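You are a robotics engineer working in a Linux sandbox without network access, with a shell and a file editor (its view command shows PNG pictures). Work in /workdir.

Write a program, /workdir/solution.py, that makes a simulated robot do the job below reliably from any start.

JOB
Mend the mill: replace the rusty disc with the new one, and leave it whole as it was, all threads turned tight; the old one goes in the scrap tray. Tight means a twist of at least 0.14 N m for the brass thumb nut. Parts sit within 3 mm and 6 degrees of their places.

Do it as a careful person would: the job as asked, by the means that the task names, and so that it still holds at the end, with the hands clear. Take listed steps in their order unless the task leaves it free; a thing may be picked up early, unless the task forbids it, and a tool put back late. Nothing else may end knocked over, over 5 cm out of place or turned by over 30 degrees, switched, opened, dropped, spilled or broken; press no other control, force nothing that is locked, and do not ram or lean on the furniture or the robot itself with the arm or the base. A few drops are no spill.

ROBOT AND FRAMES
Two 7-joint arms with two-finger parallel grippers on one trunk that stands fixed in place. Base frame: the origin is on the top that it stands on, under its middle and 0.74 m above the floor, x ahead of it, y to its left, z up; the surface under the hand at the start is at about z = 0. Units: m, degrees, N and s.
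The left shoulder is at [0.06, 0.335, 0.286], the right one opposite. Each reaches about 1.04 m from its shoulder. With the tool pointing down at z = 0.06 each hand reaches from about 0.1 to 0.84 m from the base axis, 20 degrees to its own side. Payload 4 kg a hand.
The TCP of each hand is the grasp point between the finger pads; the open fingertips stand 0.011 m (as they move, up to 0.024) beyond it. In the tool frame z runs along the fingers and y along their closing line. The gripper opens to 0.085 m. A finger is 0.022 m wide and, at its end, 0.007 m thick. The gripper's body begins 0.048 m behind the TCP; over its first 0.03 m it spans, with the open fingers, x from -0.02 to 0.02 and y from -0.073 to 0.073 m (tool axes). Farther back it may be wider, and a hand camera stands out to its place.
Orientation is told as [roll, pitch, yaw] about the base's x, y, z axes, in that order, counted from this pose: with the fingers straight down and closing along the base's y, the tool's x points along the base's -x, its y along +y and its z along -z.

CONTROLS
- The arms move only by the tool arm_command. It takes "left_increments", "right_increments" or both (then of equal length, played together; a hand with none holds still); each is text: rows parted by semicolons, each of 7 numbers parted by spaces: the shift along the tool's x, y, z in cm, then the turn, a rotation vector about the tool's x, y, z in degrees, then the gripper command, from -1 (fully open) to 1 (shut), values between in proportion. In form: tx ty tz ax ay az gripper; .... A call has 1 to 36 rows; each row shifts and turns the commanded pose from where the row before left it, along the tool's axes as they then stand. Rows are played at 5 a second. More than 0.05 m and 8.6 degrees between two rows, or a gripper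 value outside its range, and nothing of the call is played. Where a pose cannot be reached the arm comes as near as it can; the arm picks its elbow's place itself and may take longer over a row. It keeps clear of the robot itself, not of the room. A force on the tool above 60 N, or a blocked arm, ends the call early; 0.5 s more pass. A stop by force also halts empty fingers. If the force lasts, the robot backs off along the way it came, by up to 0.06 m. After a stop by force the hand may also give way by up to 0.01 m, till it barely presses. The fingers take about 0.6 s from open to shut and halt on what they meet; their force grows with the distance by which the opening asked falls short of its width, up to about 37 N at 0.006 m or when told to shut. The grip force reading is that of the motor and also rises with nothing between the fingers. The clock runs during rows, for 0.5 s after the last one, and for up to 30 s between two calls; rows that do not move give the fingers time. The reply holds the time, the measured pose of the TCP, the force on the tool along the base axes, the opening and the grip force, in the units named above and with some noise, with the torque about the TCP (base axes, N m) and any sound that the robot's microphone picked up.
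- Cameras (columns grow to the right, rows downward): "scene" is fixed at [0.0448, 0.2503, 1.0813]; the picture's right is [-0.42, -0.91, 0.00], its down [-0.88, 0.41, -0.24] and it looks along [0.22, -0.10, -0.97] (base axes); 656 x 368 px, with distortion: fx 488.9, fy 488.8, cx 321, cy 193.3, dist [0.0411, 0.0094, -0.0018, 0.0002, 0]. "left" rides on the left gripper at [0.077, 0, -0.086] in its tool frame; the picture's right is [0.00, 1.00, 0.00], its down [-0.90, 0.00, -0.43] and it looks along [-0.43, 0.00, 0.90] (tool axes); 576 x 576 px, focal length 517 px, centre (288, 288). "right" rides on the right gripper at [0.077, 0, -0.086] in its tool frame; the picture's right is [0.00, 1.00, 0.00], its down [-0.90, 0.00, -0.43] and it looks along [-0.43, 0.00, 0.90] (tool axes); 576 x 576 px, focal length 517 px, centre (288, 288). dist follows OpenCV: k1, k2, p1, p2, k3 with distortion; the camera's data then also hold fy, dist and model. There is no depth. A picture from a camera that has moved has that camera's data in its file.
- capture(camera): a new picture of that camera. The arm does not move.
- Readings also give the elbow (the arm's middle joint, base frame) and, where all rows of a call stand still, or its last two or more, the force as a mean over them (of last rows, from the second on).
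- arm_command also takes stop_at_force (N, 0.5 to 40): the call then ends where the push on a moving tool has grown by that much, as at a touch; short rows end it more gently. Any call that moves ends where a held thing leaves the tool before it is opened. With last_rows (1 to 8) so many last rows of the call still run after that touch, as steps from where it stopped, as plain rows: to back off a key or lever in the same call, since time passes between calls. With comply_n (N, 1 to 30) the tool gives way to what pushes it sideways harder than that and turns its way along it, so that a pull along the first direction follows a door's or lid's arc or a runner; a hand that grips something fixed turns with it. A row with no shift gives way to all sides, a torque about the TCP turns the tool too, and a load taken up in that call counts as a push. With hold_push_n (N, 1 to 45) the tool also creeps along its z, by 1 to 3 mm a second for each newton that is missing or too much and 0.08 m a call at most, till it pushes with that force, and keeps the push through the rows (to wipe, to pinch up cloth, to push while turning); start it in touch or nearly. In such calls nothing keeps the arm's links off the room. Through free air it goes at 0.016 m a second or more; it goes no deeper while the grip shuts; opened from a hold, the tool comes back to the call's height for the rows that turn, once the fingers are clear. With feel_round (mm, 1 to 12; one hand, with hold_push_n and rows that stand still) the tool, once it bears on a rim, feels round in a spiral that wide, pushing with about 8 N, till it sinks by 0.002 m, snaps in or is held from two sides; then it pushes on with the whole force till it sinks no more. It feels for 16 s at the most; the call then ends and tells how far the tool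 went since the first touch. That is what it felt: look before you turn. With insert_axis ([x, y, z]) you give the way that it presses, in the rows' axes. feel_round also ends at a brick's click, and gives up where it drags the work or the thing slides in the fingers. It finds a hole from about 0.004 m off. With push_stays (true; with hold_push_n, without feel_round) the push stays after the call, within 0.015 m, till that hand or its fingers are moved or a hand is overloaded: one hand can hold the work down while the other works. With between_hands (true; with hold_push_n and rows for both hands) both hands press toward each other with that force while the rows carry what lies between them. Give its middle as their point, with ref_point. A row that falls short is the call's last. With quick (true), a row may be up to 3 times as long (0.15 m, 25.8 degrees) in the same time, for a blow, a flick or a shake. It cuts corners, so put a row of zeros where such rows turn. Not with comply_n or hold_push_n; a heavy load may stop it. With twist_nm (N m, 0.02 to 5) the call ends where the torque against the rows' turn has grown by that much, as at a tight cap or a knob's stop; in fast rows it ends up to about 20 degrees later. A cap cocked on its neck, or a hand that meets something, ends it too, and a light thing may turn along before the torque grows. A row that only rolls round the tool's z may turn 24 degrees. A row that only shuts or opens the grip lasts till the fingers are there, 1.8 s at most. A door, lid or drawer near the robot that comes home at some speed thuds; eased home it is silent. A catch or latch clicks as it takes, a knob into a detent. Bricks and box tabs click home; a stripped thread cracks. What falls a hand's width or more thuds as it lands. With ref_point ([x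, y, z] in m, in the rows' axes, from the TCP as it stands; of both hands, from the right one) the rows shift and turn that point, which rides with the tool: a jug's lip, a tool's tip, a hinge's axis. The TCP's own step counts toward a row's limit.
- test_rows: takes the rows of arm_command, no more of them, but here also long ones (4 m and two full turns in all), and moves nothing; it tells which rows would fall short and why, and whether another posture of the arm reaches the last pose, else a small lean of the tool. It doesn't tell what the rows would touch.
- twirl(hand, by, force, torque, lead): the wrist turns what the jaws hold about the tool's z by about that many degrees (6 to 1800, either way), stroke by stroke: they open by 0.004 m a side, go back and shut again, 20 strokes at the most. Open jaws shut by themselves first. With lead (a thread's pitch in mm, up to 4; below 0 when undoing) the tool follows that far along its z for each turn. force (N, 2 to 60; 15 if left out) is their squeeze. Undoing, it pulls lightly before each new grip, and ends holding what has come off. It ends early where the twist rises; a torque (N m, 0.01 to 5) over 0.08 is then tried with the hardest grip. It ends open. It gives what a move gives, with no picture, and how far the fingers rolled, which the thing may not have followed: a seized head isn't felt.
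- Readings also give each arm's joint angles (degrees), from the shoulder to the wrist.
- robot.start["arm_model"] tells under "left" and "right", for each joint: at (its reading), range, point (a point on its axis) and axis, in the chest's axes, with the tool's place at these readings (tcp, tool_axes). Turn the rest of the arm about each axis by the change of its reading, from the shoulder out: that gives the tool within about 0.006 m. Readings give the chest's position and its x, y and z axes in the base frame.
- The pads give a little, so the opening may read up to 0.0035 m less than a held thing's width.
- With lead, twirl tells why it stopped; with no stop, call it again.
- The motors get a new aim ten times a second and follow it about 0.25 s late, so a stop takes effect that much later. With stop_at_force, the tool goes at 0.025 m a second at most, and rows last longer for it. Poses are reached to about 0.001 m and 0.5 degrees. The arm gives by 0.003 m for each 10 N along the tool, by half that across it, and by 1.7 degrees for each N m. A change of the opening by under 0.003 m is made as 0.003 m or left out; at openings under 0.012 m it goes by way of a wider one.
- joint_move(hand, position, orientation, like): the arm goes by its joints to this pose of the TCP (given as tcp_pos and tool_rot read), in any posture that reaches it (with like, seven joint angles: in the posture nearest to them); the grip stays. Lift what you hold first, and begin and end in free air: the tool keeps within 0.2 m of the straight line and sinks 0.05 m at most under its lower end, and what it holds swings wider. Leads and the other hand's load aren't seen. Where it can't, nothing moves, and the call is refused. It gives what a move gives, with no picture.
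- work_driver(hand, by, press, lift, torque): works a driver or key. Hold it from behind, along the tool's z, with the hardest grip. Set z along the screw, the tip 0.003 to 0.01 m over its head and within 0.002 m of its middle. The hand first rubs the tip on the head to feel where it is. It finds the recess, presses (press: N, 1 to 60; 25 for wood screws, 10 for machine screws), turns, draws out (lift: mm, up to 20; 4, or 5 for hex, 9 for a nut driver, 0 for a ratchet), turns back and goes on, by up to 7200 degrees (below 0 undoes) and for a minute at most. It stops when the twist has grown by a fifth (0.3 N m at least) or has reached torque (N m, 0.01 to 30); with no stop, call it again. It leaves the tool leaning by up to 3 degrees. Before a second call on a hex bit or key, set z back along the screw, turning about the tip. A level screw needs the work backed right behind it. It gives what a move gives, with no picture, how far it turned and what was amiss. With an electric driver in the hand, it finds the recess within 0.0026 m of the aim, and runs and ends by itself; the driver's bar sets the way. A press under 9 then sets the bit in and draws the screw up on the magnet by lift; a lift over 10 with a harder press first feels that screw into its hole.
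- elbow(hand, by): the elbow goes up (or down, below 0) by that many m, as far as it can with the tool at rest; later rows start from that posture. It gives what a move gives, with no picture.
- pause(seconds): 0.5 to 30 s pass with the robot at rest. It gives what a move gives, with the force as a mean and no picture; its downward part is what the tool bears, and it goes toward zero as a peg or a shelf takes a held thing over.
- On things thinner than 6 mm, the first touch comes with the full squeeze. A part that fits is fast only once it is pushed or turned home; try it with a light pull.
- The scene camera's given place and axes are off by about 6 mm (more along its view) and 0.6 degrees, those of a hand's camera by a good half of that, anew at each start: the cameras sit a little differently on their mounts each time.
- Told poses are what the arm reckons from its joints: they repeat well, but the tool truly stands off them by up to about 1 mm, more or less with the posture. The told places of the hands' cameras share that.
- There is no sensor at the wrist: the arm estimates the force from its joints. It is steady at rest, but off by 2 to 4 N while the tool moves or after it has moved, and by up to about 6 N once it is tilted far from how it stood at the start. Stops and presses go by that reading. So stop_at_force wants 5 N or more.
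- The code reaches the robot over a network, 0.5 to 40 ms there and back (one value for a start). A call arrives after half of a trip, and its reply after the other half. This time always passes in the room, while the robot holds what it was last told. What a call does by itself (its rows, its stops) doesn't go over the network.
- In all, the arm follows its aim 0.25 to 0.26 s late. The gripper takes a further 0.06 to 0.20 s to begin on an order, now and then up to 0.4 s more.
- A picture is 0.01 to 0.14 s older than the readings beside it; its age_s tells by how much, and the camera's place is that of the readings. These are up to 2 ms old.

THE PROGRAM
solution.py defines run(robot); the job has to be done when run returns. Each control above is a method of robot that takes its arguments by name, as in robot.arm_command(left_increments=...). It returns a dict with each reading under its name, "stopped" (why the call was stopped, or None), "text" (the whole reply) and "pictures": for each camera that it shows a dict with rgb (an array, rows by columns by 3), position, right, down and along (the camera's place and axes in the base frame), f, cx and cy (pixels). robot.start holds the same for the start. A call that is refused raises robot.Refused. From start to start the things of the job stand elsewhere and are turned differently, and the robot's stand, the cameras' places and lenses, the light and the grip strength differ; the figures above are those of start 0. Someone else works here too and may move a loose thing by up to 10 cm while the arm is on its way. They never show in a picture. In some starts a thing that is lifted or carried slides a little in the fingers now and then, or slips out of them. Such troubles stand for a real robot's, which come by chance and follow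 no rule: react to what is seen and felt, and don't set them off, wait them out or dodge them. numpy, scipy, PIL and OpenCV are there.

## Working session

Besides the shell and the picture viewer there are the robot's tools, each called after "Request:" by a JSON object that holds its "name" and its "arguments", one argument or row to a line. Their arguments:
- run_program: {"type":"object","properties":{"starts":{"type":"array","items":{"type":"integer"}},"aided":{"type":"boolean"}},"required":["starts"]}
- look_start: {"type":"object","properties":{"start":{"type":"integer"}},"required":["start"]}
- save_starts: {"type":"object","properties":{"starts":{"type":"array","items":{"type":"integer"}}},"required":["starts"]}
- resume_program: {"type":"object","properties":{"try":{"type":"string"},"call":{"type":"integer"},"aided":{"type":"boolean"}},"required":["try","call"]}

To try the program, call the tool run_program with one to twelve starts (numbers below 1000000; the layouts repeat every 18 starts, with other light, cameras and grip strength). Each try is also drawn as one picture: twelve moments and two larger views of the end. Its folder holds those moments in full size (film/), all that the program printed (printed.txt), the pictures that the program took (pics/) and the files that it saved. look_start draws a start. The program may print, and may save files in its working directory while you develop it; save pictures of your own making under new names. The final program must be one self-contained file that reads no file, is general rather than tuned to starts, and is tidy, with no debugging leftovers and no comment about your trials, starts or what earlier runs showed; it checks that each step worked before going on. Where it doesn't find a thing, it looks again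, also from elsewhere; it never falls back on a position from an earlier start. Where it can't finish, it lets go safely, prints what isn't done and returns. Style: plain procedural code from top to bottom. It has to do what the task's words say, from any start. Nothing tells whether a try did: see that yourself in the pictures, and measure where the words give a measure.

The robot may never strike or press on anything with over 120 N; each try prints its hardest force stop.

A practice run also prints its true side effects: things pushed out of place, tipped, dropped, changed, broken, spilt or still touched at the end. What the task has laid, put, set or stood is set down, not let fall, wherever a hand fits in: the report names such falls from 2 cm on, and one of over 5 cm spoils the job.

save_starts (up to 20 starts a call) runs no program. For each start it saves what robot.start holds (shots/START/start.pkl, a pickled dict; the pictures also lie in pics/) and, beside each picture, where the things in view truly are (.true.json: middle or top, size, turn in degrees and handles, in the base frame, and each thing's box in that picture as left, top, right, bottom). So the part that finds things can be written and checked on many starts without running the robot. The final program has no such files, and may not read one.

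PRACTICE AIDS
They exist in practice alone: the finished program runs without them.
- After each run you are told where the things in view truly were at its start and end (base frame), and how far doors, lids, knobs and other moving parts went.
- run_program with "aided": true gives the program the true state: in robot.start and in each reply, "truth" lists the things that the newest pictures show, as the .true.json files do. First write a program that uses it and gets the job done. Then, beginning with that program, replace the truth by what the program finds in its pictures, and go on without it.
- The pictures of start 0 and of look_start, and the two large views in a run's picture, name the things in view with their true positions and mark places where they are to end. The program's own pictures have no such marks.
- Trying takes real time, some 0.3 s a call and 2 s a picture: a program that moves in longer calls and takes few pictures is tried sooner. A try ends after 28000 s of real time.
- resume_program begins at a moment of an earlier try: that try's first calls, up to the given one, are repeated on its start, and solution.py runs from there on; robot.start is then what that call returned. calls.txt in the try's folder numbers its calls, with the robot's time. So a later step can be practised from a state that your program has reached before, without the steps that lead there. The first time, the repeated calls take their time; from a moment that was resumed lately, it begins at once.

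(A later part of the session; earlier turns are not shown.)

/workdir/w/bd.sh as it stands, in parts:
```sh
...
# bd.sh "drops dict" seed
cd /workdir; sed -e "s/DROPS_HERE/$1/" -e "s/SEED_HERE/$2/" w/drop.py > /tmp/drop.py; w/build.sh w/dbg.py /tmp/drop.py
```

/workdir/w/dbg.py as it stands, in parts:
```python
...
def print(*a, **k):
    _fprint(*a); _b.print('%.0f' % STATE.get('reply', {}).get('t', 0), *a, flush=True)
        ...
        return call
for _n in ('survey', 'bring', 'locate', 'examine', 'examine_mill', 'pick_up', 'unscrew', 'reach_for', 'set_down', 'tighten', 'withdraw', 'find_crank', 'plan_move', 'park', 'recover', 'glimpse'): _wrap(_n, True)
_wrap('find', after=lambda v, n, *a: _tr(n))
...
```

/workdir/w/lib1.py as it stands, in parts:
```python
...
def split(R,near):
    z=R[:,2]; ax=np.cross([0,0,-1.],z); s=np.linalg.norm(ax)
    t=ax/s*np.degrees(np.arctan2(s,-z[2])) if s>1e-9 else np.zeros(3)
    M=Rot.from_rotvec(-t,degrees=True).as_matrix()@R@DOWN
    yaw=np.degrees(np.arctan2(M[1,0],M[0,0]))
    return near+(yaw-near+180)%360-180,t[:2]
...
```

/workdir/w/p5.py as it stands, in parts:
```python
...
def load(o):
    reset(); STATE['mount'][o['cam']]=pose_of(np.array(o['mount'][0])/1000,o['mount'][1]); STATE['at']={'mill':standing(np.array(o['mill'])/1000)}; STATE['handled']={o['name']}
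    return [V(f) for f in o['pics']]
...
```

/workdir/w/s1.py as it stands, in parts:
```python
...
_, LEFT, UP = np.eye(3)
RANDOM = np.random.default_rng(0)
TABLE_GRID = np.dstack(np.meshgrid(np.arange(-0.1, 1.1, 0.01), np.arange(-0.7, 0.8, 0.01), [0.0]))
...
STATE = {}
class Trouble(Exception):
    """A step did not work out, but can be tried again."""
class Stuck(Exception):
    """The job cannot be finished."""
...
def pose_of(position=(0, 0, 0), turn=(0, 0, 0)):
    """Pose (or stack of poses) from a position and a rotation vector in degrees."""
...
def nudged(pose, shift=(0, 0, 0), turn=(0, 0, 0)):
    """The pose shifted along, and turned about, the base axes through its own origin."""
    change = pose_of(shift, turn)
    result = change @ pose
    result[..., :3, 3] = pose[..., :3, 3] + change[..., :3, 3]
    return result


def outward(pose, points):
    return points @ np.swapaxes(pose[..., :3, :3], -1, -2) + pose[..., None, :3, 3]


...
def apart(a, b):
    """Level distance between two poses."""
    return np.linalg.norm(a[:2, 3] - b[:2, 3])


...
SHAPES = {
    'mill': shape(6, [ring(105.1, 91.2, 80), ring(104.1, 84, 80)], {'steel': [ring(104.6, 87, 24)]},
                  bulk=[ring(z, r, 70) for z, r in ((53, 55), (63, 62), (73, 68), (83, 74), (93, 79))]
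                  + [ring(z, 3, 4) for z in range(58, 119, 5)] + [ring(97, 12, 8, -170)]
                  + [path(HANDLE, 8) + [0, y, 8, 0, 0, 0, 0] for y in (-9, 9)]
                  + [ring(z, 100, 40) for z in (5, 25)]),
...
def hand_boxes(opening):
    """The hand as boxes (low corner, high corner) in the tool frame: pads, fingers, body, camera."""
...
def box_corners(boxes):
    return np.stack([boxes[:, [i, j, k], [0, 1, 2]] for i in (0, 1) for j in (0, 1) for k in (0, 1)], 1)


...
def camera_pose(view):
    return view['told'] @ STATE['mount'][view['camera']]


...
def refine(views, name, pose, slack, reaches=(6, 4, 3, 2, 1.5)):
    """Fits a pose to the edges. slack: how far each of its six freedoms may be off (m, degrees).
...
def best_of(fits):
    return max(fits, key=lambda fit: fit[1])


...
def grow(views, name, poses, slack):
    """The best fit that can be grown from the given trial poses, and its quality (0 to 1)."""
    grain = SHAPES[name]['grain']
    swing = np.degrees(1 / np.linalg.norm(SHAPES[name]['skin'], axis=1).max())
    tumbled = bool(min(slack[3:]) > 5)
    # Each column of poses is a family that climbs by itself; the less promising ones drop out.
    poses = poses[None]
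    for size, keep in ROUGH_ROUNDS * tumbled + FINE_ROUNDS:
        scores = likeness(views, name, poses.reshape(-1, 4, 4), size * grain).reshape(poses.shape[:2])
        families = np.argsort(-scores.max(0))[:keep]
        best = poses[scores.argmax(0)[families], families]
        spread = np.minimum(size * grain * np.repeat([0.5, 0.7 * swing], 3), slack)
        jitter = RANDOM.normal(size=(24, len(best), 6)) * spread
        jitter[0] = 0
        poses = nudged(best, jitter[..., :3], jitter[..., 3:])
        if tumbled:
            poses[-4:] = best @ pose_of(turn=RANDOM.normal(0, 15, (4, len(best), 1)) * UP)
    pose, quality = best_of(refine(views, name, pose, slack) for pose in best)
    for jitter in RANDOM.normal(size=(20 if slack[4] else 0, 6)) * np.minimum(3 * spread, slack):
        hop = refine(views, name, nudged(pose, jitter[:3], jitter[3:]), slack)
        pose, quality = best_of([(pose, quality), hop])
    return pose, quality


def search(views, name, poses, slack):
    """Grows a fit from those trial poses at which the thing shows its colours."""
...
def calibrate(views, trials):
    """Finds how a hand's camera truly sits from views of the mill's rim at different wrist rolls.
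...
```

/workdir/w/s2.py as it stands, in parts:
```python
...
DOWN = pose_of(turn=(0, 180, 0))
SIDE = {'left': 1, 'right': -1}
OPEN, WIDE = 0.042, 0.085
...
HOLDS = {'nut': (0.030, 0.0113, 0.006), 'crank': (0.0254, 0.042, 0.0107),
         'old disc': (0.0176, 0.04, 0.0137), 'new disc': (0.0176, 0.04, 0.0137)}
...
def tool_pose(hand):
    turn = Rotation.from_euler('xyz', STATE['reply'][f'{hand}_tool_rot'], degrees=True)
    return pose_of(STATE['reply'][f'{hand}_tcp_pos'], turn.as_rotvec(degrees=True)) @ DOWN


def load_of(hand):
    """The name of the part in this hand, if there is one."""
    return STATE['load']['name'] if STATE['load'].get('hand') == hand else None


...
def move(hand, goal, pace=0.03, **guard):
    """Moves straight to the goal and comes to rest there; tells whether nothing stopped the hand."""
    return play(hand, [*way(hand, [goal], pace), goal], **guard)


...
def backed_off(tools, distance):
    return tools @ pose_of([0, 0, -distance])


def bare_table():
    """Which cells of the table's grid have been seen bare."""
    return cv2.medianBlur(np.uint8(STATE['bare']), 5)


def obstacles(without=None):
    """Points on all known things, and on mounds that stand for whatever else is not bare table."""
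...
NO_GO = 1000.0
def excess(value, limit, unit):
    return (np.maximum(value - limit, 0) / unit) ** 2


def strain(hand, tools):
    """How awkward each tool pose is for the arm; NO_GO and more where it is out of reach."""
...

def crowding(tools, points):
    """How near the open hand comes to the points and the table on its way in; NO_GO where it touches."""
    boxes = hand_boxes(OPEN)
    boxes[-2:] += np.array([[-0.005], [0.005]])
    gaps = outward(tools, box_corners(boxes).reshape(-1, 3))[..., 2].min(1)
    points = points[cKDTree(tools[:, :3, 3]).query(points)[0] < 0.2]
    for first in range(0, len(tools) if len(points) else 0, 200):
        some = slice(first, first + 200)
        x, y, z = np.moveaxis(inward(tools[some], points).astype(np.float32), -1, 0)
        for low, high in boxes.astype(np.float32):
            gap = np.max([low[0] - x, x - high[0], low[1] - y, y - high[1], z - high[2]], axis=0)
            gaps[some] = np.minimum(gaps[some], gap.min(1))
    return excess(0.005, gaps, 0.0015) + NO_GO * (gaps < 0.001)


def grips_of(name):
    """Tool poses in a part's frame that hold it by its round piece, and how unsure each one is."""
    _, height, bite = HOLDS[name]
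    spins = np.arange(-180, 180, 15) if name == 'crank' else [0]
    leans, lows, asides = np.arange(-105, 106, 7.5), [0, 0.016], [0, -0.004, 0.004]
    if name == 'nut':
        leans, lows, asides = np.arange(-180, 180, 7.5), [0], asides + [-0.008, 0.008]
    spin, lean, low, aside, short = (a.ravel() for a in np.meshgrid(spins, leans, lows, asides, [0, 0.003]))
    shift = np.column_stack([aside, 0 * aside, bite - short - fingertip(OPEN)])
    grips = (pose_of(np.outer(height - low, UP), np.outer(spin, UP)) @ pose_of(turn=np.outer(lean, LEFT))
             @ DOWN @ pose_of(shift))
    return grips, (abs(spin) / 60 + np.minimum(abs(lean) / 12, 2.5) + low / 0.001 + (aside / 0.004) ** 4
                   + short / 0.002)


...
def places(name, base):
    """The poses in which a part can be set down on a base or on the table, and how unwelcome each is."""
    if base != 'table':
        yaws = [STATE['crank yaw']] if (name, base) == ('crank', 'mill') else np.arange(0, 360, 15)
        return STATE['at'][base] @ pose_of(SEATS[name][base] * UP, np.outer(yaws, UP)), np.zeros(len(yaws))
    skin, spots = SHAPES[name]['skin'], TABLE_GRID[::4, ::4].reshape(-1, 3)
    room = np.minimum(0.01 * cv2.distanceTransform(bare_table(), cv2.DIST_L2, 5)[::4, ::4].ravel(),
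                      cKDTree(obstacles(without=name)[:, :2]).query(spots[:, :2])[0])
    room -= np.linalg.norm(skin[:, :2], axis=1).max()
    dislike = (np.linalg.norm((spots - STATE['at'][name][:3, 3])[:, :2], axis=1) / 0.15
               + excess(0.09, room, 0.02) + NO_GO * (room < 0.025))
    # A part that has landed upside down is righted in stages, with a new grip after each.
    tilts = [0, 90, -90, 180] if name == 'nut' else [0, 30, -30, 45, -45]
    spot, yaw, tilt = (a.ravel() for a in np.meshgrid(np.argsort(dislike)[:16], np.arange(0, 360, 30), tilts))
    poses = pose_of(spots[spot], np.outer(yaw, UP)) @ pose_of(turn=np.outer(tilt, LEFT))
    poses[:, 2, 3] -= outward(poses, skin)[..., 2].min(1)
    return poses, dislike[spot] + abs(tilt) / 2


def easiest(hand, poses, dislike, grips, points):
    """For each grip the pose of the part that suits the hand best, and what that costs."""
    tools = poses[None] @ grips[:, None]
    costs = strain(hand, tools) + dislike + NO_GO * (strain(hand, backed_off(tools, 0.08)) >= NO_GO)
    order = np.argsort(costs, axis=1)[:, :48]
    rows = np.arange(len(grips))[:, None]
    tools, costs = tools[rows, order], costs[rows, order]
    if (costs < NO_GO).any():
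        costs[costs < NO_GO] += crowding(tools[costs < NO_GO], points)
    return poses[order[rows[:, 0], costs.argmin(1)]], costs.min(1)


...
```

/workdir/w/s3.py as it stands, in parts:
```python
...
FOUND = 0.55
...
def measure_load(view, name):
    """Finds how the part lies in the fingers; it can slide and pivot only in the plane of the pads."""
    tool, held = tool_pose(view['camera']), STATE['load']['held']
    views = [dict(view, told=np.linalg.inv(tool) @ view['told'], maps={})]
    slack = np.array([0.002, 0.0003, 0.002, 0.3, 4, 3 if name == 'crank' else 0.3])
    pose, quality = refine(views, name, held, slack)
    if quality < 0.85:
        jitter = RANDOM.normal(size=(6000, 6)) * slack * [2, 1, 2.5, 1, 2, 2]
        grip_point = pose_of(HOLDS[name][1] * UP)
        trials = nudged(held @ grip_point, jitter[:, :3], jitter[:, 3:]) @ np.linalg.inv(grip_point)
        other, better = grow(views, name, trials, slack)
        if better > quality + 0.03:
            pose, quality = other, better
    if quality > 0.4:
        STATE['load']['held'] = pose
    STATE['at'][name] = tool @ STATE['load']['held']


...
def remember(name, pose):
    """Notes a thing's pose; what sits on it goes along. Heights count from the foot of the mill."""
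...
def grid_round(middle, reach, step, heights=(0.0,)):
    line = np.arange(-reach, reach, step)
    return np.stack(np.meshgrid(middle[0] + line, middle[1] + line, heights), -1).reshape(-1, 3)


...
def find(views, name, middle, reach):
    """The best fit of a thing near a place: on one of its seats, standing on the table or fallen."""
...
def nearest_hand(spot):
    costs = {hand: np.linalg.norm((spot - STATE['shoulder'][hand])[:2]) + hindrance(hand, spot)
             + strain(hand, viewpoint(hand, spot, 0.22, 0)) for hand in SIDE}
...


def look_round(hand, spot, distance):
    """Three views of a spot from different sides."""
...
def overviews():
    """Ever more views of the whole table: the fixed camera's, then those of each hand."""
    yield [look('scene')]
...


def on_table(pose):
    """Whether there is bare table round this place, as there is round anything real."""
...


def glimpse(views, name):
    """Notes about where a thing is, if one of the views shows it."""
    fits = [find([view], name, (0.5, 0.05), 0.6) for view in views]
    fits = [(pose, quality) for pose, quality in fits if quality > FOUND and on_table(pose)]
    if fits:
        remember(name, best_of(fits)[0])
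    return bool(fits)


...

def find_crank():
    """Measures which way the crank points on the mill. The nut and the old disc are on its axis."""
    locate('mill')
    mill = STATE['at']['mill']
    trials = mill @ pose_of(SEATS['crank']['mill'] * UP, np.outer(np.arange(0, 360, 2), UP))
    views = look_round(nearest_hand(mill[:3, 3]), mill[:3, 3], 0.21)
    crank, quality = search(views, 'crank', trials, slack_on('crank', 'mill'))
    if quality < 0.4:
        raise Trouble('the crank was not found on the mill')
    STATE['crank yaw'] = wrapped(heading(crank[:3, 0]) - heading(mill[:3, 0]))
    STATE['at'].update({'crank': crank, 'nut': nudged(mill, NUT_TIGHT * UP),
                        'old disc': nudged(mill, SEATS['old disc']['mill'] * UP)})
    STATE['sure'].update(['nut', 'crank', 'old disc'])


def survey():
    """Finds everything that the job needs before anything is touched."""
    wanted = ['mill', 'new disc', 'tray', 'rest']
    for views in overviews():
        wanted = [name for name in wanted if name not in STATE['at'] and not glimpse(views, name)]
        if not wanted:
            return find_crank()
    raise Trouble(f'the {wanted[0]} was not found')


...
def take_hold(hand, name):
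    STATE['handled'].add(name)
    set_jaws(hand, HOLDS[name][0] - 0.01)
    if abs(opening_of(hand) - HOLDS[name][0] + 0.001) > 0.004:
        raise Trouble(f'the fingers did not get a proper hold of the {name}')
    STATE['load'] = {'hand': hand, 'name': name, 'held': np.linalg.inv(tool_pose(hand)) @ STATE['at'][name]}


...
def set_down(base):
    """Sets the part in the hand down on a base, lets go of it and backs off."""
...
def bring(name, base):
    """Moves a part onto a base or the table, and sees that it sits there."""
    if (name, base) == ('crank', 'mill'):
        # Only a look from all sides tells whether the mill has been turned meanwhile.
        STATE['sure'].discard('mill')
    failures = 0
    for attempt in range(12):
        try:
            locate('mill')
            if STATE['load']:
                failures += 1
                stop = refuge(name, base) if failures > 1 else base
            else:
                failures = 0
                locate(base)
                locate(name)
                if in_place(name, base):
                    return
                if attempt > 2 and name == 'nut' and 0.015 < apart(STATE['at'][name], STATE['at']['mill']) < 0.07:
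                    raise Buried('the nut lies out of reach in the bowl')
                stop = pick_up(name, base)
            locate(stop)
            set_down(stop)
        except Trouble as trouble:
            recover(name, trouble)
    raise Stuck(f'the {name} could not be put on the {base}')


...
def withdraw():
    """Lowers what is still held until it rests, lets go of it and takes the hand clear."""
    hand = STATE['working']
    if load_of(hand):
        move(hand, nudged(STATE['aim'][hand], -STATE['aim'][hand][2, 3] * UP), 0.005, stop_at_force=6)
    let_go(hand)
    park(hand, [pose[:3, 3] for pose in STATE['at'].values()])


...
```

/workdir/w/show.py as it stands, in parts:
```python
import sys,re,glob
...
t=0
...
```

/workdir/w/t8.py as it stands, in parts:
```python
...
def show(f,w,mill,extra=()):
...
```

```bash
cd /workdir; python3 w/show.py 035_start808 690 1100 s | cut -c1-220 | head -90
```

```text
 694.3 - measure_load [view nut] = None (188.3 67.2 88.2 y-69.9 t89.3) held(-10.8 0.3 16.1 y0.9 t83.8) q 0.58 s0.64 TRUE c(196 73 89) y126.0 t90 z[0.07 0.107]
 697.3 - measure_load [view nut] = None (180.5 60.4 88.8 y-72.0 t91.2) held(-10.5 0.1 15.6 y27.0 t82.7) q 0.68 s0.90 TRUE c(190 61 89) y90.0 t91 z[0.071 0.107]
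 702.8 [311] l 5 {f6} [188.1 61.2 31.2] [3.5 7.1 -178.8] F [2.0 1.6 -1.1] w 0.0292 q [76 30 8 140 18 4 -88] e [115 122 648] ['stopped in row 5 (left hand): the force on the tool changed by as much as was asked; the comma
 723.5 - find [[view view view] nut [0.18 0.06 0.015] 0.15] = [(180.1 59.9 14.7 y-88.8 t90.3) 0.574] TRUE c(189 61 15) y91.0 t90 z[-0.002 0.033] 11.9s
 723.5 > pick_up [nut mill]
 723.5 > plan_move [nut mill]
 723.5 < plan_move = [left (-19.6 0.0 18.0 y180.0 t120.0) mill]
 723.5 > reach_for [left nut (-19.6 0.0 18.0 y180.0 t120.0)]
 743.8 - track [view nut 0.25] = True (180.3 60.0 13.5 y90.2 t89.9) q 0.67 s0.73 TRUE c(189 61 15) y91.0 t90 z[-0.002 0.033]
 748.3 - track [view nut 0.25] = True (180.6 60.5 12.7 y84.6 t88.5) q 0.68 s0.70 TRUE c(189 61 15) y91.0 t90 z[-0.002 0.033]
 750.5 < pick_up = mill 2.2s
 750.5 > set_down [mill]
 755.1 - measure_load [view nut] = None (180.1 60.1 89.0 y89.8 t89.8) held(6.2 -0.1 25.7 y-179.6 t118.9) q 0.62 s0.58 TRUE c(188 61 90) y91.0 t90 z[0.073 0.107]
 769.9 - measure_load [view nut] = None (353.8 166.1 178.7 y-118.2 t12.5) held(0.9 -0.0 29.7 y176.3 t131.4) q 0.44 s0.57 TRUE c(356 171 184) y-44.0 t1 z[0.175 0.193]
 769.9 - track [view mill 0.45] = True (358.7 171.5 0.0 y-75.8 t0.0) q 0.87 TRUE c(349 217 59) y-75.0 t0 z[0.0 0.118]
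 774.5 [341] l 6 {f6} [371.3 190.1 142.4] [-0.2 -48.8 -123.0] F [4.1 3.5 -0.5] w 0.0292 q [-6 39 1 106 -37 74 -25] e [328 364 609] ['stopped in row 3 (left hand): the force on the tool changed by as much as was asked; th
 778.0 - measure_load [view nut] = None (359.3 171.6 167.4 y-120.7 t0.3) held(1.3 -0.0 29.5 y176.3 t131.4) q 0.44 s0.37 TRUE c(361 175 174) y-46.0 t13 z[0.161 0.186]
 778.0 - track [view mill 0.45] = True (357.8 171.2 0.0 y-75.8 t0.0) q 0.85 TRUE c(349 217 59) y-75.0 t0 z[0.0 0.118]
 782.1 [346] l 6 {f6} [369.7 189.6 142.5] [-0.3 -48.8 -123.0] F [2.9 3.8 -2.9] w 0.0292 q [-7 39 0 107 -36 73 -25] e [326 367 610] ['stopped in row 3 (left hand): the force on the tool changed by as much as was asked; th
 785.5 - measure_load [view nut] = None (358.5 172.0 167.9 y-120.8 t0.2) held(1.7 -0.0 29.3 y176.3 t131.4) q 0.43 s0.43 TRUE c(360 175 174) y-46.0 t13 z[0.162 0.187]
 785.5 - track [view mill 0.45] = True (357.8 171.6 0.0 y-75.8 t0.0) q 0.88 TRUE c(349 217 59) y-75.0 t0 z[0.0 0.118]
 789.7 [351] l 6 {f6} [368.5 187.4 142.1] [-0.3 -48.8 -123.0] F [2.9 2.4 -2.2] w 0.0292 q [-6 39 0 107 -36 73 -25] e [326 368 610] ['stopped in row 3 (left hand): the force on the tool changed by as much as was asked; th
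 793.2 - measure_load [view nut] = None (358.0 171.6 167.0 y-120.8 t0.2) held(1.7 -0.0 29.3 y176.3 t131.4) q 0.33 s0.38 TRUE c(360 175 174) y-46.0 t13 z[0.161 0.186]
 793.2 - track [view mill 0.45] = True (357.8 171.2 0.0 y-75.8 t0.0) q 0.90 TRUE c(349 217 59) y-75.0 t0 z[0.0 0.118]
 797.4 [356] l 6 {f6} [371.0 188.9 142.3] [-0.3 -48.8 -123.0] F [2.3 3.9 -0.8] w 0.0292 q [-7 39 0 106 -36 73 -26] e [327 368 608] ['stopped in row 3 (left hand): the force on the tool changed by as much as was asked; th
 800.8 - measure_load [view nut] = None (357.7 171.0 167.2 y-120.7 t0.2) held(1.7 -0.0 29.3 y176.3 t131.4) q 0.37 s0.38 TRUE c(360 174 174) y-46.0 t13 z[0.161 0.186]
 800.8 - track [view mill 0.45] = True (357.9 171.2 0.0 y-75.8 t0.0) q 0.88 TRUE c(349 217 59) y-75.0 t0 z[0.0 0.118]
 805.0 [361] l 6 {f6} [368.8 189.4 142.3] [-0.3 -48.8 -123.0] F [2.4 3.6 -2.2] w 0.0292 q [-7 39 0 107 -36 73 -25] e [326 368 610] ['stopped in row 3 (left hand): the force on the tool changed by as much as was asked; th
 808.4 > recover [nut the nut does not go onto the mill]
Trying again: the nut does not go onto the mill.
 808.4 > set_down [mill]
 809.1 - measure_load [view nut] = None (358.1 170.9 166.8 y-120.8 t0.2) held(1.7 -0.0 29.3 y176.3 t131.4) q 0.34 s0.42 TRUE c(360 174 173) y-46.0 t13 z[0.161 0.186]
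 812.2 - measure_load [view nut] = None (358.9 170.9 167.3 y-165.9 t0.2) held(2.0 -0.0 28.6 y176.3 t131.7) q 0.51 s0.49 TRUE c(362 172 174) y-91.0 t13 z[0.161 0.187]
 812.2 - track [view mill 0.45] = True (357.4 170.6 0.0 y-75.8 t0.0) q 0.82 TRUE c(349 217 59) y-75.0 t0 z[0.0 0.118]
 816.3 [370] l 6 {f6} [377.7 174.8 142.4] [-0.2 -48.5 -168.1] F [-0.1 3.8 1.1] w 0.0292 q [10 49 0 82 -16 94 -17] e [376 275 557] ['stopped in row 3 (left hand): the force on the tool changed by as much as was asked; the
 819.8 - measure_load [view nut] = None (357.7 170.8 167.3 y-165.8 t0.2) held(2.6 -0.0 28.5 y176.2 t131.3) q 0.54 s0.51 TRUE c(360 172 174) y-91.0 t13 z[0.161 0.187]
 819.8 - track [view mill 0.45] = True (358.1 170.6 0.0 y-75.8 t0.0) q 0.82 TRUE c(349 217 59) y-75.0 t0 z[0.0 0.118]
 823.9 [375] l 6 {f6} [377.3 174.4 142.5] [-0.2 -48.5 -168.1] F [1.0 3.5 -1.0] w 0.0292 q [10 49 0 82 -16 94 -17] e [377 274 557] ['stopped in row 3 (left hand): the force on the tool changed by as much as was asked; the
 827.3 - measure_load [view nut] = None (358.3 170.8 167.1 y-165.8 t0.1) held(2.7 -0.1 28.0 y176.3 t131.5) q 0.54 s0.50 TRUE c(360 172 174) y-91.0 t13 z[0.161 0.187]
 827.3 - track [view mill 0.45] = True (358.3 170.6 0.0 y-75.8 t0.0) q 0.81 TRUE c(349 217 59) y-75.0 t0 z[0.0 0.118]
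 831.5 [380] l 6 {f6} [376.2 173.5 142.5] [-0.3 -48.5 -168.1] F [0.9 2.6 -0.6] w 0.0292 q [10 49 0 82 -16 93 -17] e [376 275 558] ['stopped in row 3 (left hand): the force on the tool changed by as much as was asked; the
 834.9 - measure_load [view nut] = None (358.7 171.1 167.1 y-165.7 t0.2) held(3.0 -0.1 27.7 y176.2 t131.4) q 0.54 s0.51 TRUE c(360 172 174) y-91.0 t13 z[0.161 0.187]
 834.9 - track [view mill 0.45] = True (358.4 170.5 0.0 y-75.8 t0.0) q 0.82 TRUE c(349 217 59) y-75.0 t0 z[0.0 0.118]
 839.1 [385] l 6 {f6} [378.7 174.0 142.5] [-0.2 -48.5 -168.1] F [0.1 3.3 1.5] w 0.0292 q [10 50 0 81 -16 94 -17] e [377 275 556] ['stopped in row 3 (left hand): the force on the tool changed by as much as was asked; the 
 842.5 - measure_load [view nut] = None (358.8 171.1 166.9 y-165.6 t0.3) held(3.5 -0.2 27.6 y176.1 t131.5) q 0.57 s0.45 TRUE c(360 171 173) y-91.0 t13 z[0.161 0.186]
 842.5 - track [view mill 0.45] = True (358.6 170.5 0.0 y-75.8 t0.0) q 0.79 TRUE c(349 217 59) y-75.0 t0 z[0.0 0.118]
 846.7 [390] l 6 {f6} [376.4 174.8 142.6] [-0.2 -48.5 -168.1] F [1.0 2.4 -0.1] w 0.0292 q [10 49 -1 82 -16 93 -17] e [375 276 558] ['stopped in row 3 (left hand): the force on the tool changed by as much as was asked; th
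 850.2 > recover [nut the nut does not go onto the mill]
Trying again: the nut does not go onto the mill.
 850.2 > set_down [table]
 850.9 - measure_load [view nut] = None (360.2 169.5 164.8 y-167.3 t10.6) held(5.7 0.8 28.1 y178.1 t120.9) q 0.57 s0.70 TRUE c(360 171 174) y-91.0 t13 z[0.161 0.186]
 850.9 > recover [nut the nut cannot be set on the table in this grip]
Trying again: the nut cannot be set on the table in this grip.
 850.9 > set_down [table]
 852.2 - measure_load [view nut] = None (360.4 169.4 164.8 y-167.3 t10.6) held(5.8 0.8 28.0 y178.1 t120.9) q 0.69 s0.45 TRUE c(360 171 174) y-91.0 t13 z[0.161 0.186]
 852.2 > recover [nut the nut cannot be set on the table in this grip]
Trying again: the nut cannot be set on the table in this grip.
 852.2 > set_down [table]
 853.5 - measure_load [view nut] = None (360.6 169.4 164.8 y-167.2 t10.5) held(5.8 0.9 27.9 y178.0 t121.0) q 0.72 TRUE c(360 171 174) y-91.0 t13 z[0.161 0.186]
 853.5 > recover [nut the nut cannot be set on the table in this grip]
Trying again: the nut cannot be set on the table in this grip.
 853.5 > set_down [table]
 854.3 - measure_load [view nut] = None (360.6 169.3 164.8 y-167.2 t10.5) held(5.9 1.0 27.9 y177.9 t121.0) q 0.68 s0.58 TRUE c(360 171 174) y-91.0 t13 z[0.161 0.186]
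 854.3 > recover [nut the nut cannot be set on the table in this grip]
Trying again: the nut cannot be set on the table in this grip.
 854.3 > set_down [table]
 855.6 - measure_load [view nut] = None (360.6 169.3 164.8 y-167.2 t10.5) held(5.9 1.0 27.8 y177.9 t121.0) q 0.72 TRUE c(360 171 174) y-91.0 t13 z[0.161 0.186]
 855.6 > recover [nut the nut cannot be set on the table in this grip]
Trying again: the nut cannot be set on the table in this grip.
 855.6 > set_down [table]
 856.3 - measure_load [view nut] = None (360.7 169.3 164.8 y-167.1 t10.5) held(5.9 1.0 27.8 y177.8 t121.0) q 0.69 s0.50 TRUE c(360 171 174) y-91.0 t13 z[0.161 0.186]
 856.3 > recover [nut the nut cannot be set on the table in this grip]
Trying again: the nut cannot be set on the table in this grip.
 856.3 > set_down [table]
 857.7 - measure_load [view nut] = None (360.7 169.3 164.9 y-167.1 t10.5) held(5.9 1.1 27.8 y177.8 t121.0) q 0.69 s0.50 TRUE c(360 171 174) y-91.0 t13 z[0.161 0.186]
 857.7 > recover [nut the nut cannot be set on the table in this grip]
Trying again: the nut cannot be set on the table in this grip.
 857.7 > set_down [table]
 859.0 - measure_load [view nut] = None (360.7 169.2 164.9 y-167.1 t10.5) held(5.9 1.1 27.8 y177.8 t121.1) q 0.68 s0.38 TRUE c(360 171 174) y-91.0 t13 z[0.161 0.186]
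 859.0 > recover [nut the nut cannot be set on the table in this grip]
Trying again: the nut cannot be set on the table in this grip.
Stopped: the nut could not be put on the mill. Not done: nut to the mill nut turned tight.
 859.0 > withdraw []
 862.4 [409] l 36 {f6} [376.1 173.4 142.2] [-0.2 -48.5 -168.1] F [0.3 3.2 0.7] w 0.0292 q [10 49 -1 82 -16 93 -17] e [376 276 557] ['stopped in row 11 (left hand): the force on the tool changed by as much as was asked; t
 863.3 > park [left [[0.359 0.171 0. ] [0.359 0.171 0.05 ] [ 0.361 -0.23 0. ] [0.372 0.445 0. ] [0.359 0.172 0.055] [0.36 0.169 0.119] [ 0.361 -0.231 0.004]]]
```

View /workdir/w/sheet0.png

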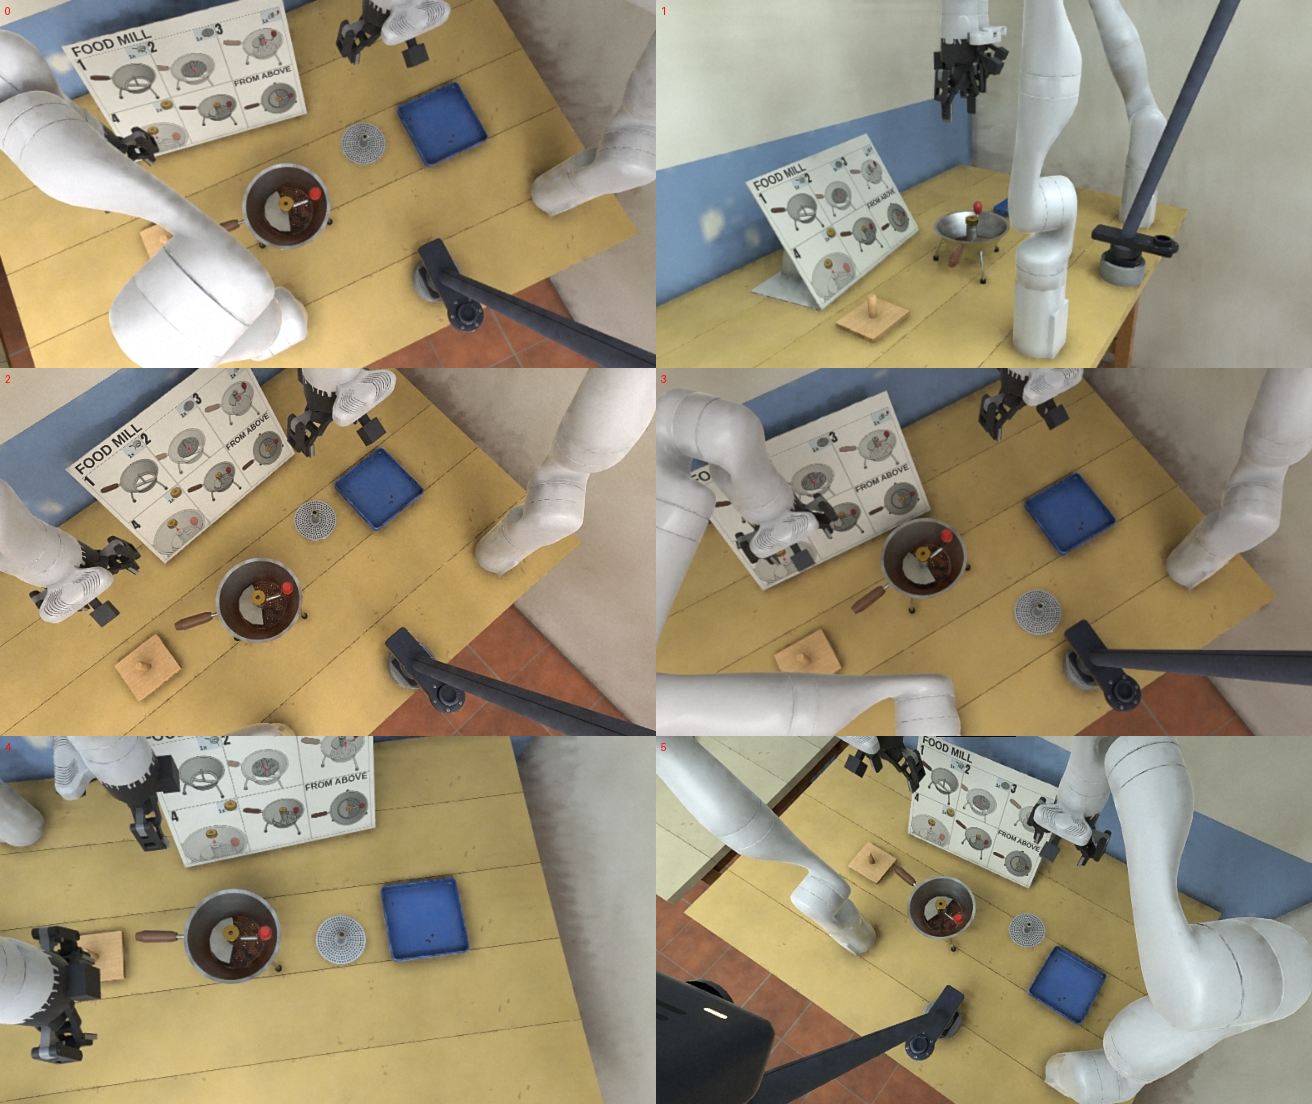

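```bash
cd /workdir; python3 - <<'E'
import json,glob
for s in range(18):
    T={}
    for f in glob.glob(f'shots/{s}/pics/*.true.json'):
        for t in json.load(open(f))['things']:
            if 'centre' in t: T[t['name']]=t
    print(s,'; '.join('%s (%.2f %.2f) h%.2f'%(n,t['centre'][0],t['centre'][1],t['foot_top_z'][1]) for n,t in T.items() if n not in('food mill bowl','new disc','mill crank','brass thumb nut','rusty disc','scrap tray','crank rest')))
E
```

```text
0 leaflet (0.60 0.29) h0.27
1 leaflet (0.61 0.28) h0.27
2 leaflet (0.65 0.08) h0.27
3 leaflet (0.60 0.30) h0.27
4 leaflet (0.60 0.31) h0.27
5 leaflet (0.53 0.22) h0.27
6 leaflet (0.50 0.15) h0.27
7 leaflet (0.61 0.29) h0.27
8 leaflet (0.59 0.10) h0.27
9 leaflet (0.60 0.15) h0.27
10 leaflet (0.61 0.06) h0.27
11 leaflet (0.59 0.22) h0.27
12 leaflet (0.64 0.18) h0.27
13 leaflet (0.53 0.18) h0.27
14 leaflet (0.66 0.18) h0.27
15 
16 leaflet (0.62 0.10) h0.27
17 leaflet (0.64 0.25) h0.27
```

```bash
cd /workdir; cat > w/land.py <<'E'
import re,glob,sys,numpy as np
for d in sorted(glob.glob('/workdir/runs/0[2-9]*')):
    if int(d.split('/')[-1][:3])<int(sys.argv[1]): continue
    logs=glob.glob(d+'/**/log.txt',recursive=True)+[d+'/printed.txt']
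    try: L=open(logs[0]).read().split('\n')
    except: continue
    mill=None; want=None; last={}
    for l in L:
        m=re.search(r'find \[\[view view view.*?\] mill .*= \[\(([-\d.]+) ([-\d.]+)',l)
        if m: mill=np.array([float(m[1]),float(m[2])])
        m=re.search(r'^\s*([\d.]+) .*> recover \[(.*?) the .*slipped',l)
        if m: want=(m[2],m[1])
        m=re.search(r'(find|track) \[.*?\]? (nut|crank|old disc|new disc) .*TRUE c\((.*?)\) y([-\d.]+) t(\d+)',l)
        if m and want and m[2]==want[0]:
            c=np.array(m[3].split(),float); print(d[14:].ljust(13),want[1].rjust(7),m[2].ljust(9),'c',c,'tilt',m[5],'from mill %.0f'%np.linalg.norm(c[:2]-mill)); want=None
E
python3 w/land.py 20 | sort -k3,4 -s
```

```text
028_start6      625.2 crank     c [299. 501.  46.] tilt 38 from mill 331
029_start12     394.2 crank     c [324. 160. 123.] tilt 11 from mill 20
029_start15     407.1 crank     c [358. 198. 125.] tilt 17 from mill 23
029_start16     384.0 crank     c [365. 159. 118.] tilt 8 from mill 18
029_start17     416.3 crank     c [293. 134. 122.] tilt 10 from mill 18
030_start12     386.2 crank     c [361. 205. 107.] tilt 90 from mill 70
030_start17     410.2 crank     c [362. 246.  30.] tilt 51 from mill 157
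034_start12     395.1 crank     c [366. 207. 107.] tilt 90 from mill 75
034_start15     437.1 crank     c [396. 268. 108.] tilt 88 from mill 68
034_start15     547.6 crank     c [506. 204.  19.] tilt 148 from mill 156
034_start16     431.6 crank     c [369. 183.  85.] tilt 59 from mill 20
034_start17     461.3 crank     c [298. 224. 107.] tilt 95 from mill 72
034_start17     590.5 crank     c [344. -77.  19.] tilt 151 from mill 237
035_start404    359.3 crank     c [302. 180.  86.] tilt 56 from mill 16
028_start6      496.2 new disc  c [297.  -1.  25.] tilt 0 from mill 187
035_start202    464.2 new disc  c [705.  -7.  25.] tilt 0 from mill 211
035_start303    598.0 new disc  c [373.  15.  25.] tilt 0 from mill 202
028_start6      731.3 nut       c [141. -59.   9.] tilt 0 from mill 254
029_start12     244.1 nut       c [306. 167. 123.] tilt 0 from mill 0
029_start15     258.6 nut       c [351. 219. 123.] tilt 0 from mill 0
029_start16     240.8 nut       c [354. 171. 123.] tilt 0 from mill 0
029_start17     266.8 nut       c [286. 152. 123.] tilt 0 from mill 1
030_start12     254.3 nut       c [356. 100. 114.] tilt 11 from mill 83
030_start15     261.6 nut       c [311. 228.  62.] tilt 180 from mill 40
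030_start16     248.8 nut       c [337. 152.  70.] tilt 122 from mill 26
030_start17     245.2 nut       c [289. 155. 123.] tilt 0 from mill 1
034_start12     255.0 nut       c [356.  99. 114.] tilt 8 from mill 83
034_start15     263.5 nut       c [324. 219.  62.] tilt 180 from mill 27
034_start16     250.0 nut       c [335. 151.  70.] tilt 125 from mill 27
034_start17     256.2 nut       c [296. 123.  62.] tilt 180 from mill 32
035_start808    622.4 nut       c [195.  74.  15.] tilt 90 from mill 189
029_start12     568.9 old disc  c [306. 167.  75.] tilt 0 from mill 1
029_start15     568.5 old disc  c [350. 219.  75.] tilt 0 from mill 1
029_start16     543.7 old disc  c [354. 172.  75.] tilt 0 from mill 1
029_start17     577.0 old disc  c [287. 151.  75.] tilt 0 from mill 1
030_start17     598.5 old disc  c [406. -84.  23.] tilt 133 from mill 249
035_start303    412.7 old disc  c [372. 197. 102.] tilt 39 from mill 29
035_start909    404.0 old disc  c [322. 161.  75.] tilt 0 from mill 0
035_start909    470.5 old disc  c [322. 161.  75.] tilt 0 from mill 0
```

```bash
cd /workdir; for i in 1 2 3; do cp w/s$i.py w/s$i.bak9; done; python3 - <<'E'
import re
def sub(f,a,b,n=1):
    s=open(f).read(); assert s.count(a)==n,(a,s.count(a)); open(f,'w').write(s.replace(a,b))
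f='w/s1.py'
sub(f,'''    for jitter in RANDOM.normal(size=(20 if slack[4] else 0, 6)) * np.minimum(3 * spread, slack):
        hop = refine(views, name, nudged(pose, jitter[:3], jitter[3:]), slack)
        pose, quality = best_of([(pose, quality), hop])
    return pose, quality
''','''    # A fit can catch on a nearby edge, most of all in its distance from the camera: hops set it free.
    ray = pose[:3, 3] - camera_pose(views[0])[:3, 3]
    hops = RANDOM.normal(size=(30, 6)) * np.minimum(3 * spread, slack)
    hops[::2, :3] += np.outer(RANDOM.uniform(-2, 2, 15), ray / np.linalg.norm(ray)) * slack[:3]
    for hop in hops if slack[4] else ():
        pose, quality = best_of([(pose, quality), refine(views, name, nudged(pose, hop[:3], hop[3:]), slack)])
    return pose, quality
''')
f='w/s2.py'
sub(f,'''def crowding(tools, points):
    """How near the open hand comes to the points and the table on its way in; NO_GO where it touches."""
    boxes = hand_boxes(OPEN)
    boxes[-2:] += np.array([[-0.005], [0.005]])
    gaps = outward(tools, box_corners(boxes).reshape(-1, 3))[..., 2].min(1)
    points = points[cKDTree(tools[:, :3, 3]).query(points)[0] < 0.2]
''','''def crowding(tools, points=()):
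    """How near the open hand comes to the table and the points on its way in; NO_GO where it touches."""
    boxes, up = hand_boxes(OPEN), tools[..., 2, :3]
    boxes[-2:] += np.array([[-0.005], [0.005]])
    gaps = tools[..., 2, 3] + (up @ boxes.mean(1).T - abs(up) @ np.ptp(boxes, axis=1).T / 2).min(-1)
    if len(points):
        points = points[cKDTree(tools[:, :3, 3]).query(points)[0] < 0.2]
''')
sub(f,'''    return grips, (abs(spin) / 60 + np.minimum(abs(lean) / 12, 2.5) + low / 0.001 + (aside / 0.004) ** 4
                   + short / 0.002)
''','''    # Leaning one way, the hand's camera sees the part and its base only from the side.
    sidelong = np.clip((-lean - 15) / 6, 0, 8)
    return grips, (abs(spin) / 60 + np.minimum(abs(lean) / 12, 2.5) + sidelong + low / 0.001
                   + (aside / 0.004) ** 4 + short / 0.002)
''')
sub(f,'''    skin, spots = SHAPES[name]['skin'], TABLE_GRID[::4, ::4].reshape(-1, 3)
    room = np.minimum(0.01 * cv2.distanceTransform(bare_table(), cv2.DIST_L2, 5)[::4, ::4].ravel(),
                      cKDTree(obstacles(without=name)[:, :2]).query(spots[:, :2])[0])
    room -= np.linalg.norm(skin[:, :2], axis=1).max()
    dislike = (np.linalg.norm((spots - STATE['at'][name][:3, 3])[:, :2], axis=1) / 0.15
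               + excess(0.09, room, 0.02) + NO_GO * (room < 0.025))
    # A part that has landed upside down is righted in stages, with a new grip after each.
    tilts = [0, 90, -90, 180] if name == 'nut' else [0, 30, -30, 45, -45]
    spot, yaw, tilt = (a.ravel() for a in np.meshgrid(np.argsort(dislike)[:16], np.arange(0, 360, 30), tilts))
    poses = pose_of(spots[spot], np.outer(yaw, UP)) @ pose_of(turn=np.outer(tilt, LEFT))
    poses[:, 2, 3] -= outward(poses, skin)[..., 2].min(1)
    return poses, dislike[spot] + abs(tilt) / 2
''','''    skin, spots, points = SHAPES[name]['skin'], TABLE_GRID[::4, ::4].reshape(-1, 3), obstacles(without=name)
    room = np.minimum(0.01 * cv2.distanceTransform(bare_table(), cv2.DIST_L2, 5)[::4, ::4].ravel(),
                      cKDTree(points[:, :2]).query(spots[:, :2])[0]) - np.linalg.norm(skin[:, :2], axis=1).max()
    dislike = (np.linalg.norm((spots - STATE['at'][name][:3, 3])[:, :2], axis=1) / 0.15
               + excess(0.09, room, 0.02) + NO_GO * (room < 0.025))
    spot, yaw = (a.ravel() for a in np.meshgrid(np.argsort(dislike)[:50], np.arange(0, 360, 30)))
    flat, options = pose_of(spots[spot], np.outer(yaw, UP)), []
    # A part that has landed upside down is righted in stages, with a new grip after each.
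    for tilt in [0, 30, -30, 45, -45] + ([90, -90, 105, -105, 180] if name == 'nut' else [60, -60]):
        turn = pose_of(turn=tilt * LEFT)
        lean = np.sign(tilt) * 40 * (abs(tilt) > 60)
        regrips = nudged(flat, 0.04 * UP) @ pose_of(turn=lean * LEFT) @ DOWN
        costs = dislike[spot] + abs(tilt) / 2 + np.min(
            [strain(hand, tools) for hand in SIDE for tools in (regrips, regrips @ pose_of(turn=180 * UP))], axis=0)
        if lean:
            costs += crowding(nudged(regrips, 0.02 * UP), points)
        best = np.argsort(costs)[:130]
        options.append((nudged(flat[best] @ turn, -outward(turn, skin)[:, 2].min() * UP), costs[best]))
    return [np.concatenate(column) for column in zip(*options)]
''')
sub(f,'''    costs = strain(hand, tools) + dislike + NO_GO * (strain(hand, backed_off(tools, 0.08)) >= NO_GO)
    order = np.argsort(costs, axis=1)[:, :48]
    rows = np.arange(len(grips))[:, None]
''','''    costs = strain(hand, tools) + dislike + NO_GO * (strain(hand, backed_off(tools, 0.08)) >= NO_GO)
    # Only the best poses, and a thinning choice of the others, are checked against the points.
    ranks = np.arange(60) + np.arange(60) ** 3 // 600
    order = np.argsort(costs + crowding(tools), axis=1)[:, ranks[ranks < len(poses)] if len(poses) > 60 else ...]
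    rows = np.arange(len(grips))[:, None]
''')
E
python3 - <<'E'
import numpy as np
exec(open('/workdir/w/s1.py').read()); exec(open('/workdir/w/s2.py').read())
for lean in (-60,0,60):
    g=pose_of(turn=lean*LEFT)@DOWN; c=outward(g,np.array([[.077,0,-.104]]))[0]; print(lean,c.round(3),np.degrees(np.arccos(c[2]/np.linalg.norm(c))))
print(np.arange(60)+np.arange(60)**3//600)
E
```

```text
-60 [-0.129  0.    -0.015] 96.5156778650296
0 [-0.077  0.     0.104] 36.51567786502961
60 [0.052 0.    0.119] 23.4843221349704
[  0   1   2   3   4   5   6   7   8  10  11  13  14  16  18  20  22  25
  27  30  33  36  39  43  47  51  55  59  64  69  75  80  86  92  99 106
 113 121 129 137 146 155 165 175 185 196 208 220 232 245 258 272 286 301
 316 332 348 365 383 401]
```

```bash
cd /workdir; python3 - <<'E'
def sub(f,a,b,n=1):
    s=open(f).read(); assert s.count(a)==n,(a,s.count(a)); open(f,'w').write(s.replace(a,b))
f='w/s2.py'
sub(f,'''    ranks = np.arange(60) + np.arange(60) ** 3 // 600
    order = np.argsort(costs + crowding(tools), axis=1)[:, ranks[ranks < len(poses)] if len(poses) > 60 else ...]
''','''    ranks = np.arange(min(len(poses), 60))
    ranks += ranks ** 4 * (len(poses) - len(ranks)) // 60 ** 4
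    order = np.argsort(costs + crowding(tools), axis=1)[:, ranks]
''')
f='w/s3.py'
sub(f,'''    slack = np.array([0.002, 0.0003, 0.002, 0.3, 4, 3 if name == 'crank' else 0.3])
''','''    slack = np.array([0.002, 0.0003, 0.002, 0.3, 1.5 if name == 'nut' else 4, 3 if name == 'crank' else 0.3])
''')
s=open(f).read()
a=s.index('def glimpse('); b=s.index('def find_crank(')
s=s[:a]+'''def glimpses(views, name, least):
    """The poses at which a thing seems to show in one of the views, the likeliest first."""
    fits = sorted((find([view], name, (0.5, 0.05), 0.6) for view in views), key=lambda fit: -fit[1])
    return [pose for pose, quality in fits if quality > least and on_table(pose)]


def examine_mill(hand, spot):
    """Measures the mill's axis by its rim and its yaw by its handle; the first time also the camera."""
    views = look_round(hand, spot, 0.34)
    if hand not in STATE['calibrated']:
        views += look_round(hand, spot, 0.21)
        if not calibrate(views, pose_of(grid_round(spot, 0.12, 0.006, np.arange(-0.012, 0.013, 0.004)))):
            return None, 0.0
        STATE['calibrated'].add(hand)
    pose, quality = find(views, 'mill', spot, 0.15)
    if quality < FOUND:
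        return None, 0.0
    trials, slack = nudged(pose, turn=np.outer(np.arange(0, 360, 2), UP)), [0, 0, 0, 0, 0, 5]
    pose, handle = best_of(search([view], 'handle', trials, slack) for view in views)
    return (refine(views, 'handle', pose, slack)[0], quality) if handle > 0.4 else (None, 0.0)


def ready(hand):
    """Sees to it that a hand's camera has been calibrated."""
    if hand not in STATE['calibrated']:
        pose, quality = examine_mill(hand, STATE['at']['mill'][:3, 3])
        if not quality:
            raise Trouble(f'the {hand} hand cannot make out the mill')
        remember('mill', pose)


def examine(name, pose):
    """Looks for a thing from close by round a pose, and once more from right over where it seems to be."""
    for _ in range(3):
        spot = pose[:3, 3]
        hand = nearest_hand(spot)
        if name == 'mill':
            pose, quality = examine_mill(hand, spot)
        else:
            ready(hand)
            pose, quality = find(look_round(hand, spot, 0.16 + min(spot[2], 0.07)), name, spot, 0.15)
        if quality < 0.2 or apart(pose, pose_of(spot)) < 0.04:
            break
    return pose, quality


def leads(name):
    """Ever more poses at which a thing may be: the last one known, then those at which it seems to show."""
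    yield STATE['at'][name]
    for views in overviews():
        yield from glimpses(views, name, 0.35)


def locate(name):
    """Makes sure where a thing is."""
    if name in {'table', *STATE['sure']}:
        return
    fits = []
    for lead in leads(name):
        if all(apart(lead, pose) > 0.03 for pose, quality in fits if quality):
            fits.append(examine(name, lead))
        if fits[-1][1] > 0.48:
            break
    pose, quality = best_of(fits)
    if quality < 0.33:
        raise Stuck(f'the {name} was not found')
    remember(name, pose)
    STATE['sure'].add(name)


'''+s[b:]
open(f,'w').write(s)
sub(f,'''        wanted = [name for name in wanted if name not in STATE['at'] and not glimpse(views, name)]
        if not wanted:
            return find_crank()
    raise Trouble(f'the {wanted[0]} was not found')
''','''        for name in [name for name in wanted if name not in STATE['at']]:
            for pose in glimpses(views, name, FOUND)[:1]:
                remember(name, pose)
        missing = [name for name in wanted if name not in STATE['at']]
        if not missing:
            return find_crank()
    raise Trouble(f'the {missing[0]} was not found')
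''')
sub(f,'''    STATE['load'] = {'hand': hand, 'name': name, 'held': np.linalg.inv(tool_pose(hand)) @ STATE['at'][name]}
''','''    # The pads centre the part between them and turn its axis into their plane.
    grip_point = pose_of(HOLDS[name][1] * UP)
    held = np.linalg.inv(tool_pose(hand)) @ STATE['at'][name] @ grip_point
    held = nudged(held, -held[1, 3] * LEFT, np.degrees(np.cross(held[:3, 2], held[:3, 2] * [1, 0, 1])))
    STATE['load'] = {'hand': hand, 'name': name, 'held': held @ np.linalg.inv(grip_point)}
''')
sub(f,'''    """Lowers what is still held until it rests, lets go of it and takes the hand clear."""
    hand = STATE['working']
    if load_of(hand):
        move(hand, nudged(STATE['aim'][hand], -STATE['aim'][hand][2, 3] * UP), 0.005, stop_at_force=6)
''','''    """Puts what is still held on the table, or else lowers it until it rests, and takes the hand clear."""
    hand = STATE['working']
    try:
        if load_of(hand):
            set_down('table')
    except Trouble:
        if load_of(hand):
            move(hand, nudged(STATE['aim'][hand], -STATE['aim'][hand][2, 3] * UP), 0.005, stop_at_force=6)
''')
sub(f,"    for attempt in range(12):\n        try:\n            locate('mill')","    for attempt in range(18):\n        try:\n            locate('mill')")
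sub('w/dbg.py',"'glimpse')","'glimpses')")
E
w/build.sh w/dbg.py; (timeout 500 python3 w/p4.py nut mill 4; ) 2>&1 | tail -30
```

```text
1546 solution.py
down [ 0.18  0.98 -0.  ] com h 15
   (0.45, 0.05) tilt 90 left mill grip lean 60 [17.  0. 17.] tool lean 30 -> 60 part tilt 0 2s
   (0.36, 0.36) tilt 90 left table grip lean 105 [20.  0.  6.] tool lean 18 -> 60 part tilt 45 1s
   (0.2, -0.02) tilt 90 right table grip lean 82 [17.  0. 18.] tool lean 9 -> 52 part tilt 30 1s
   (0.48, 0.25) tilt 90 left mill grip lean 52 [16.  0. 19.] tool lean 38 -> 52 part tilt 0 2s
down [-0.  0.  1.] com h 8
   (0.45, 0.05) tilt 180 left table grip lean 158 [ 4.  0. -9.] tool lean 23 -> 52 part tilt 105 1s
   (0.36, 0.36) tilt 180 left table grip lean 158 [ 4.  0. -9.] tool lean 22 -> 52 part tilt 105 1s
   (0.2, -0.02) tilt 180 left table grip lean 158 [ 4.  0. -9.] tool lean 22 -> 52 part tilt 105 1s
   (0.48, 0.25) tilt 180 left table grip lean 158 [ 4.  0. -9.] tool lean 23 -> 52 part tilt 105 1s
down [ 0. -0. -1.] com h 10
   (0.45, 0.05) tilt 0 left mill grip lean 0 [-0.  0. 29.] tool lean 0 -> 0 part tilt 0 1s
   (0.36, 0.36) tilt 0 left mill grip lean 8 [-3.  0. 32.] tool lean 7 -> 8 part tilt 0 1s
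   (0.2, -0.02) tilt 0 left mill grip lean 0 [-0.  0. 29.] tool lean 0 -> 0 part tilt 0 1s
   (0.48, 0.25) tilt 0 left mill grip lean 0 [-0.  0. 29.] tool lean 0 -> 0 part tilt 0 1s
```

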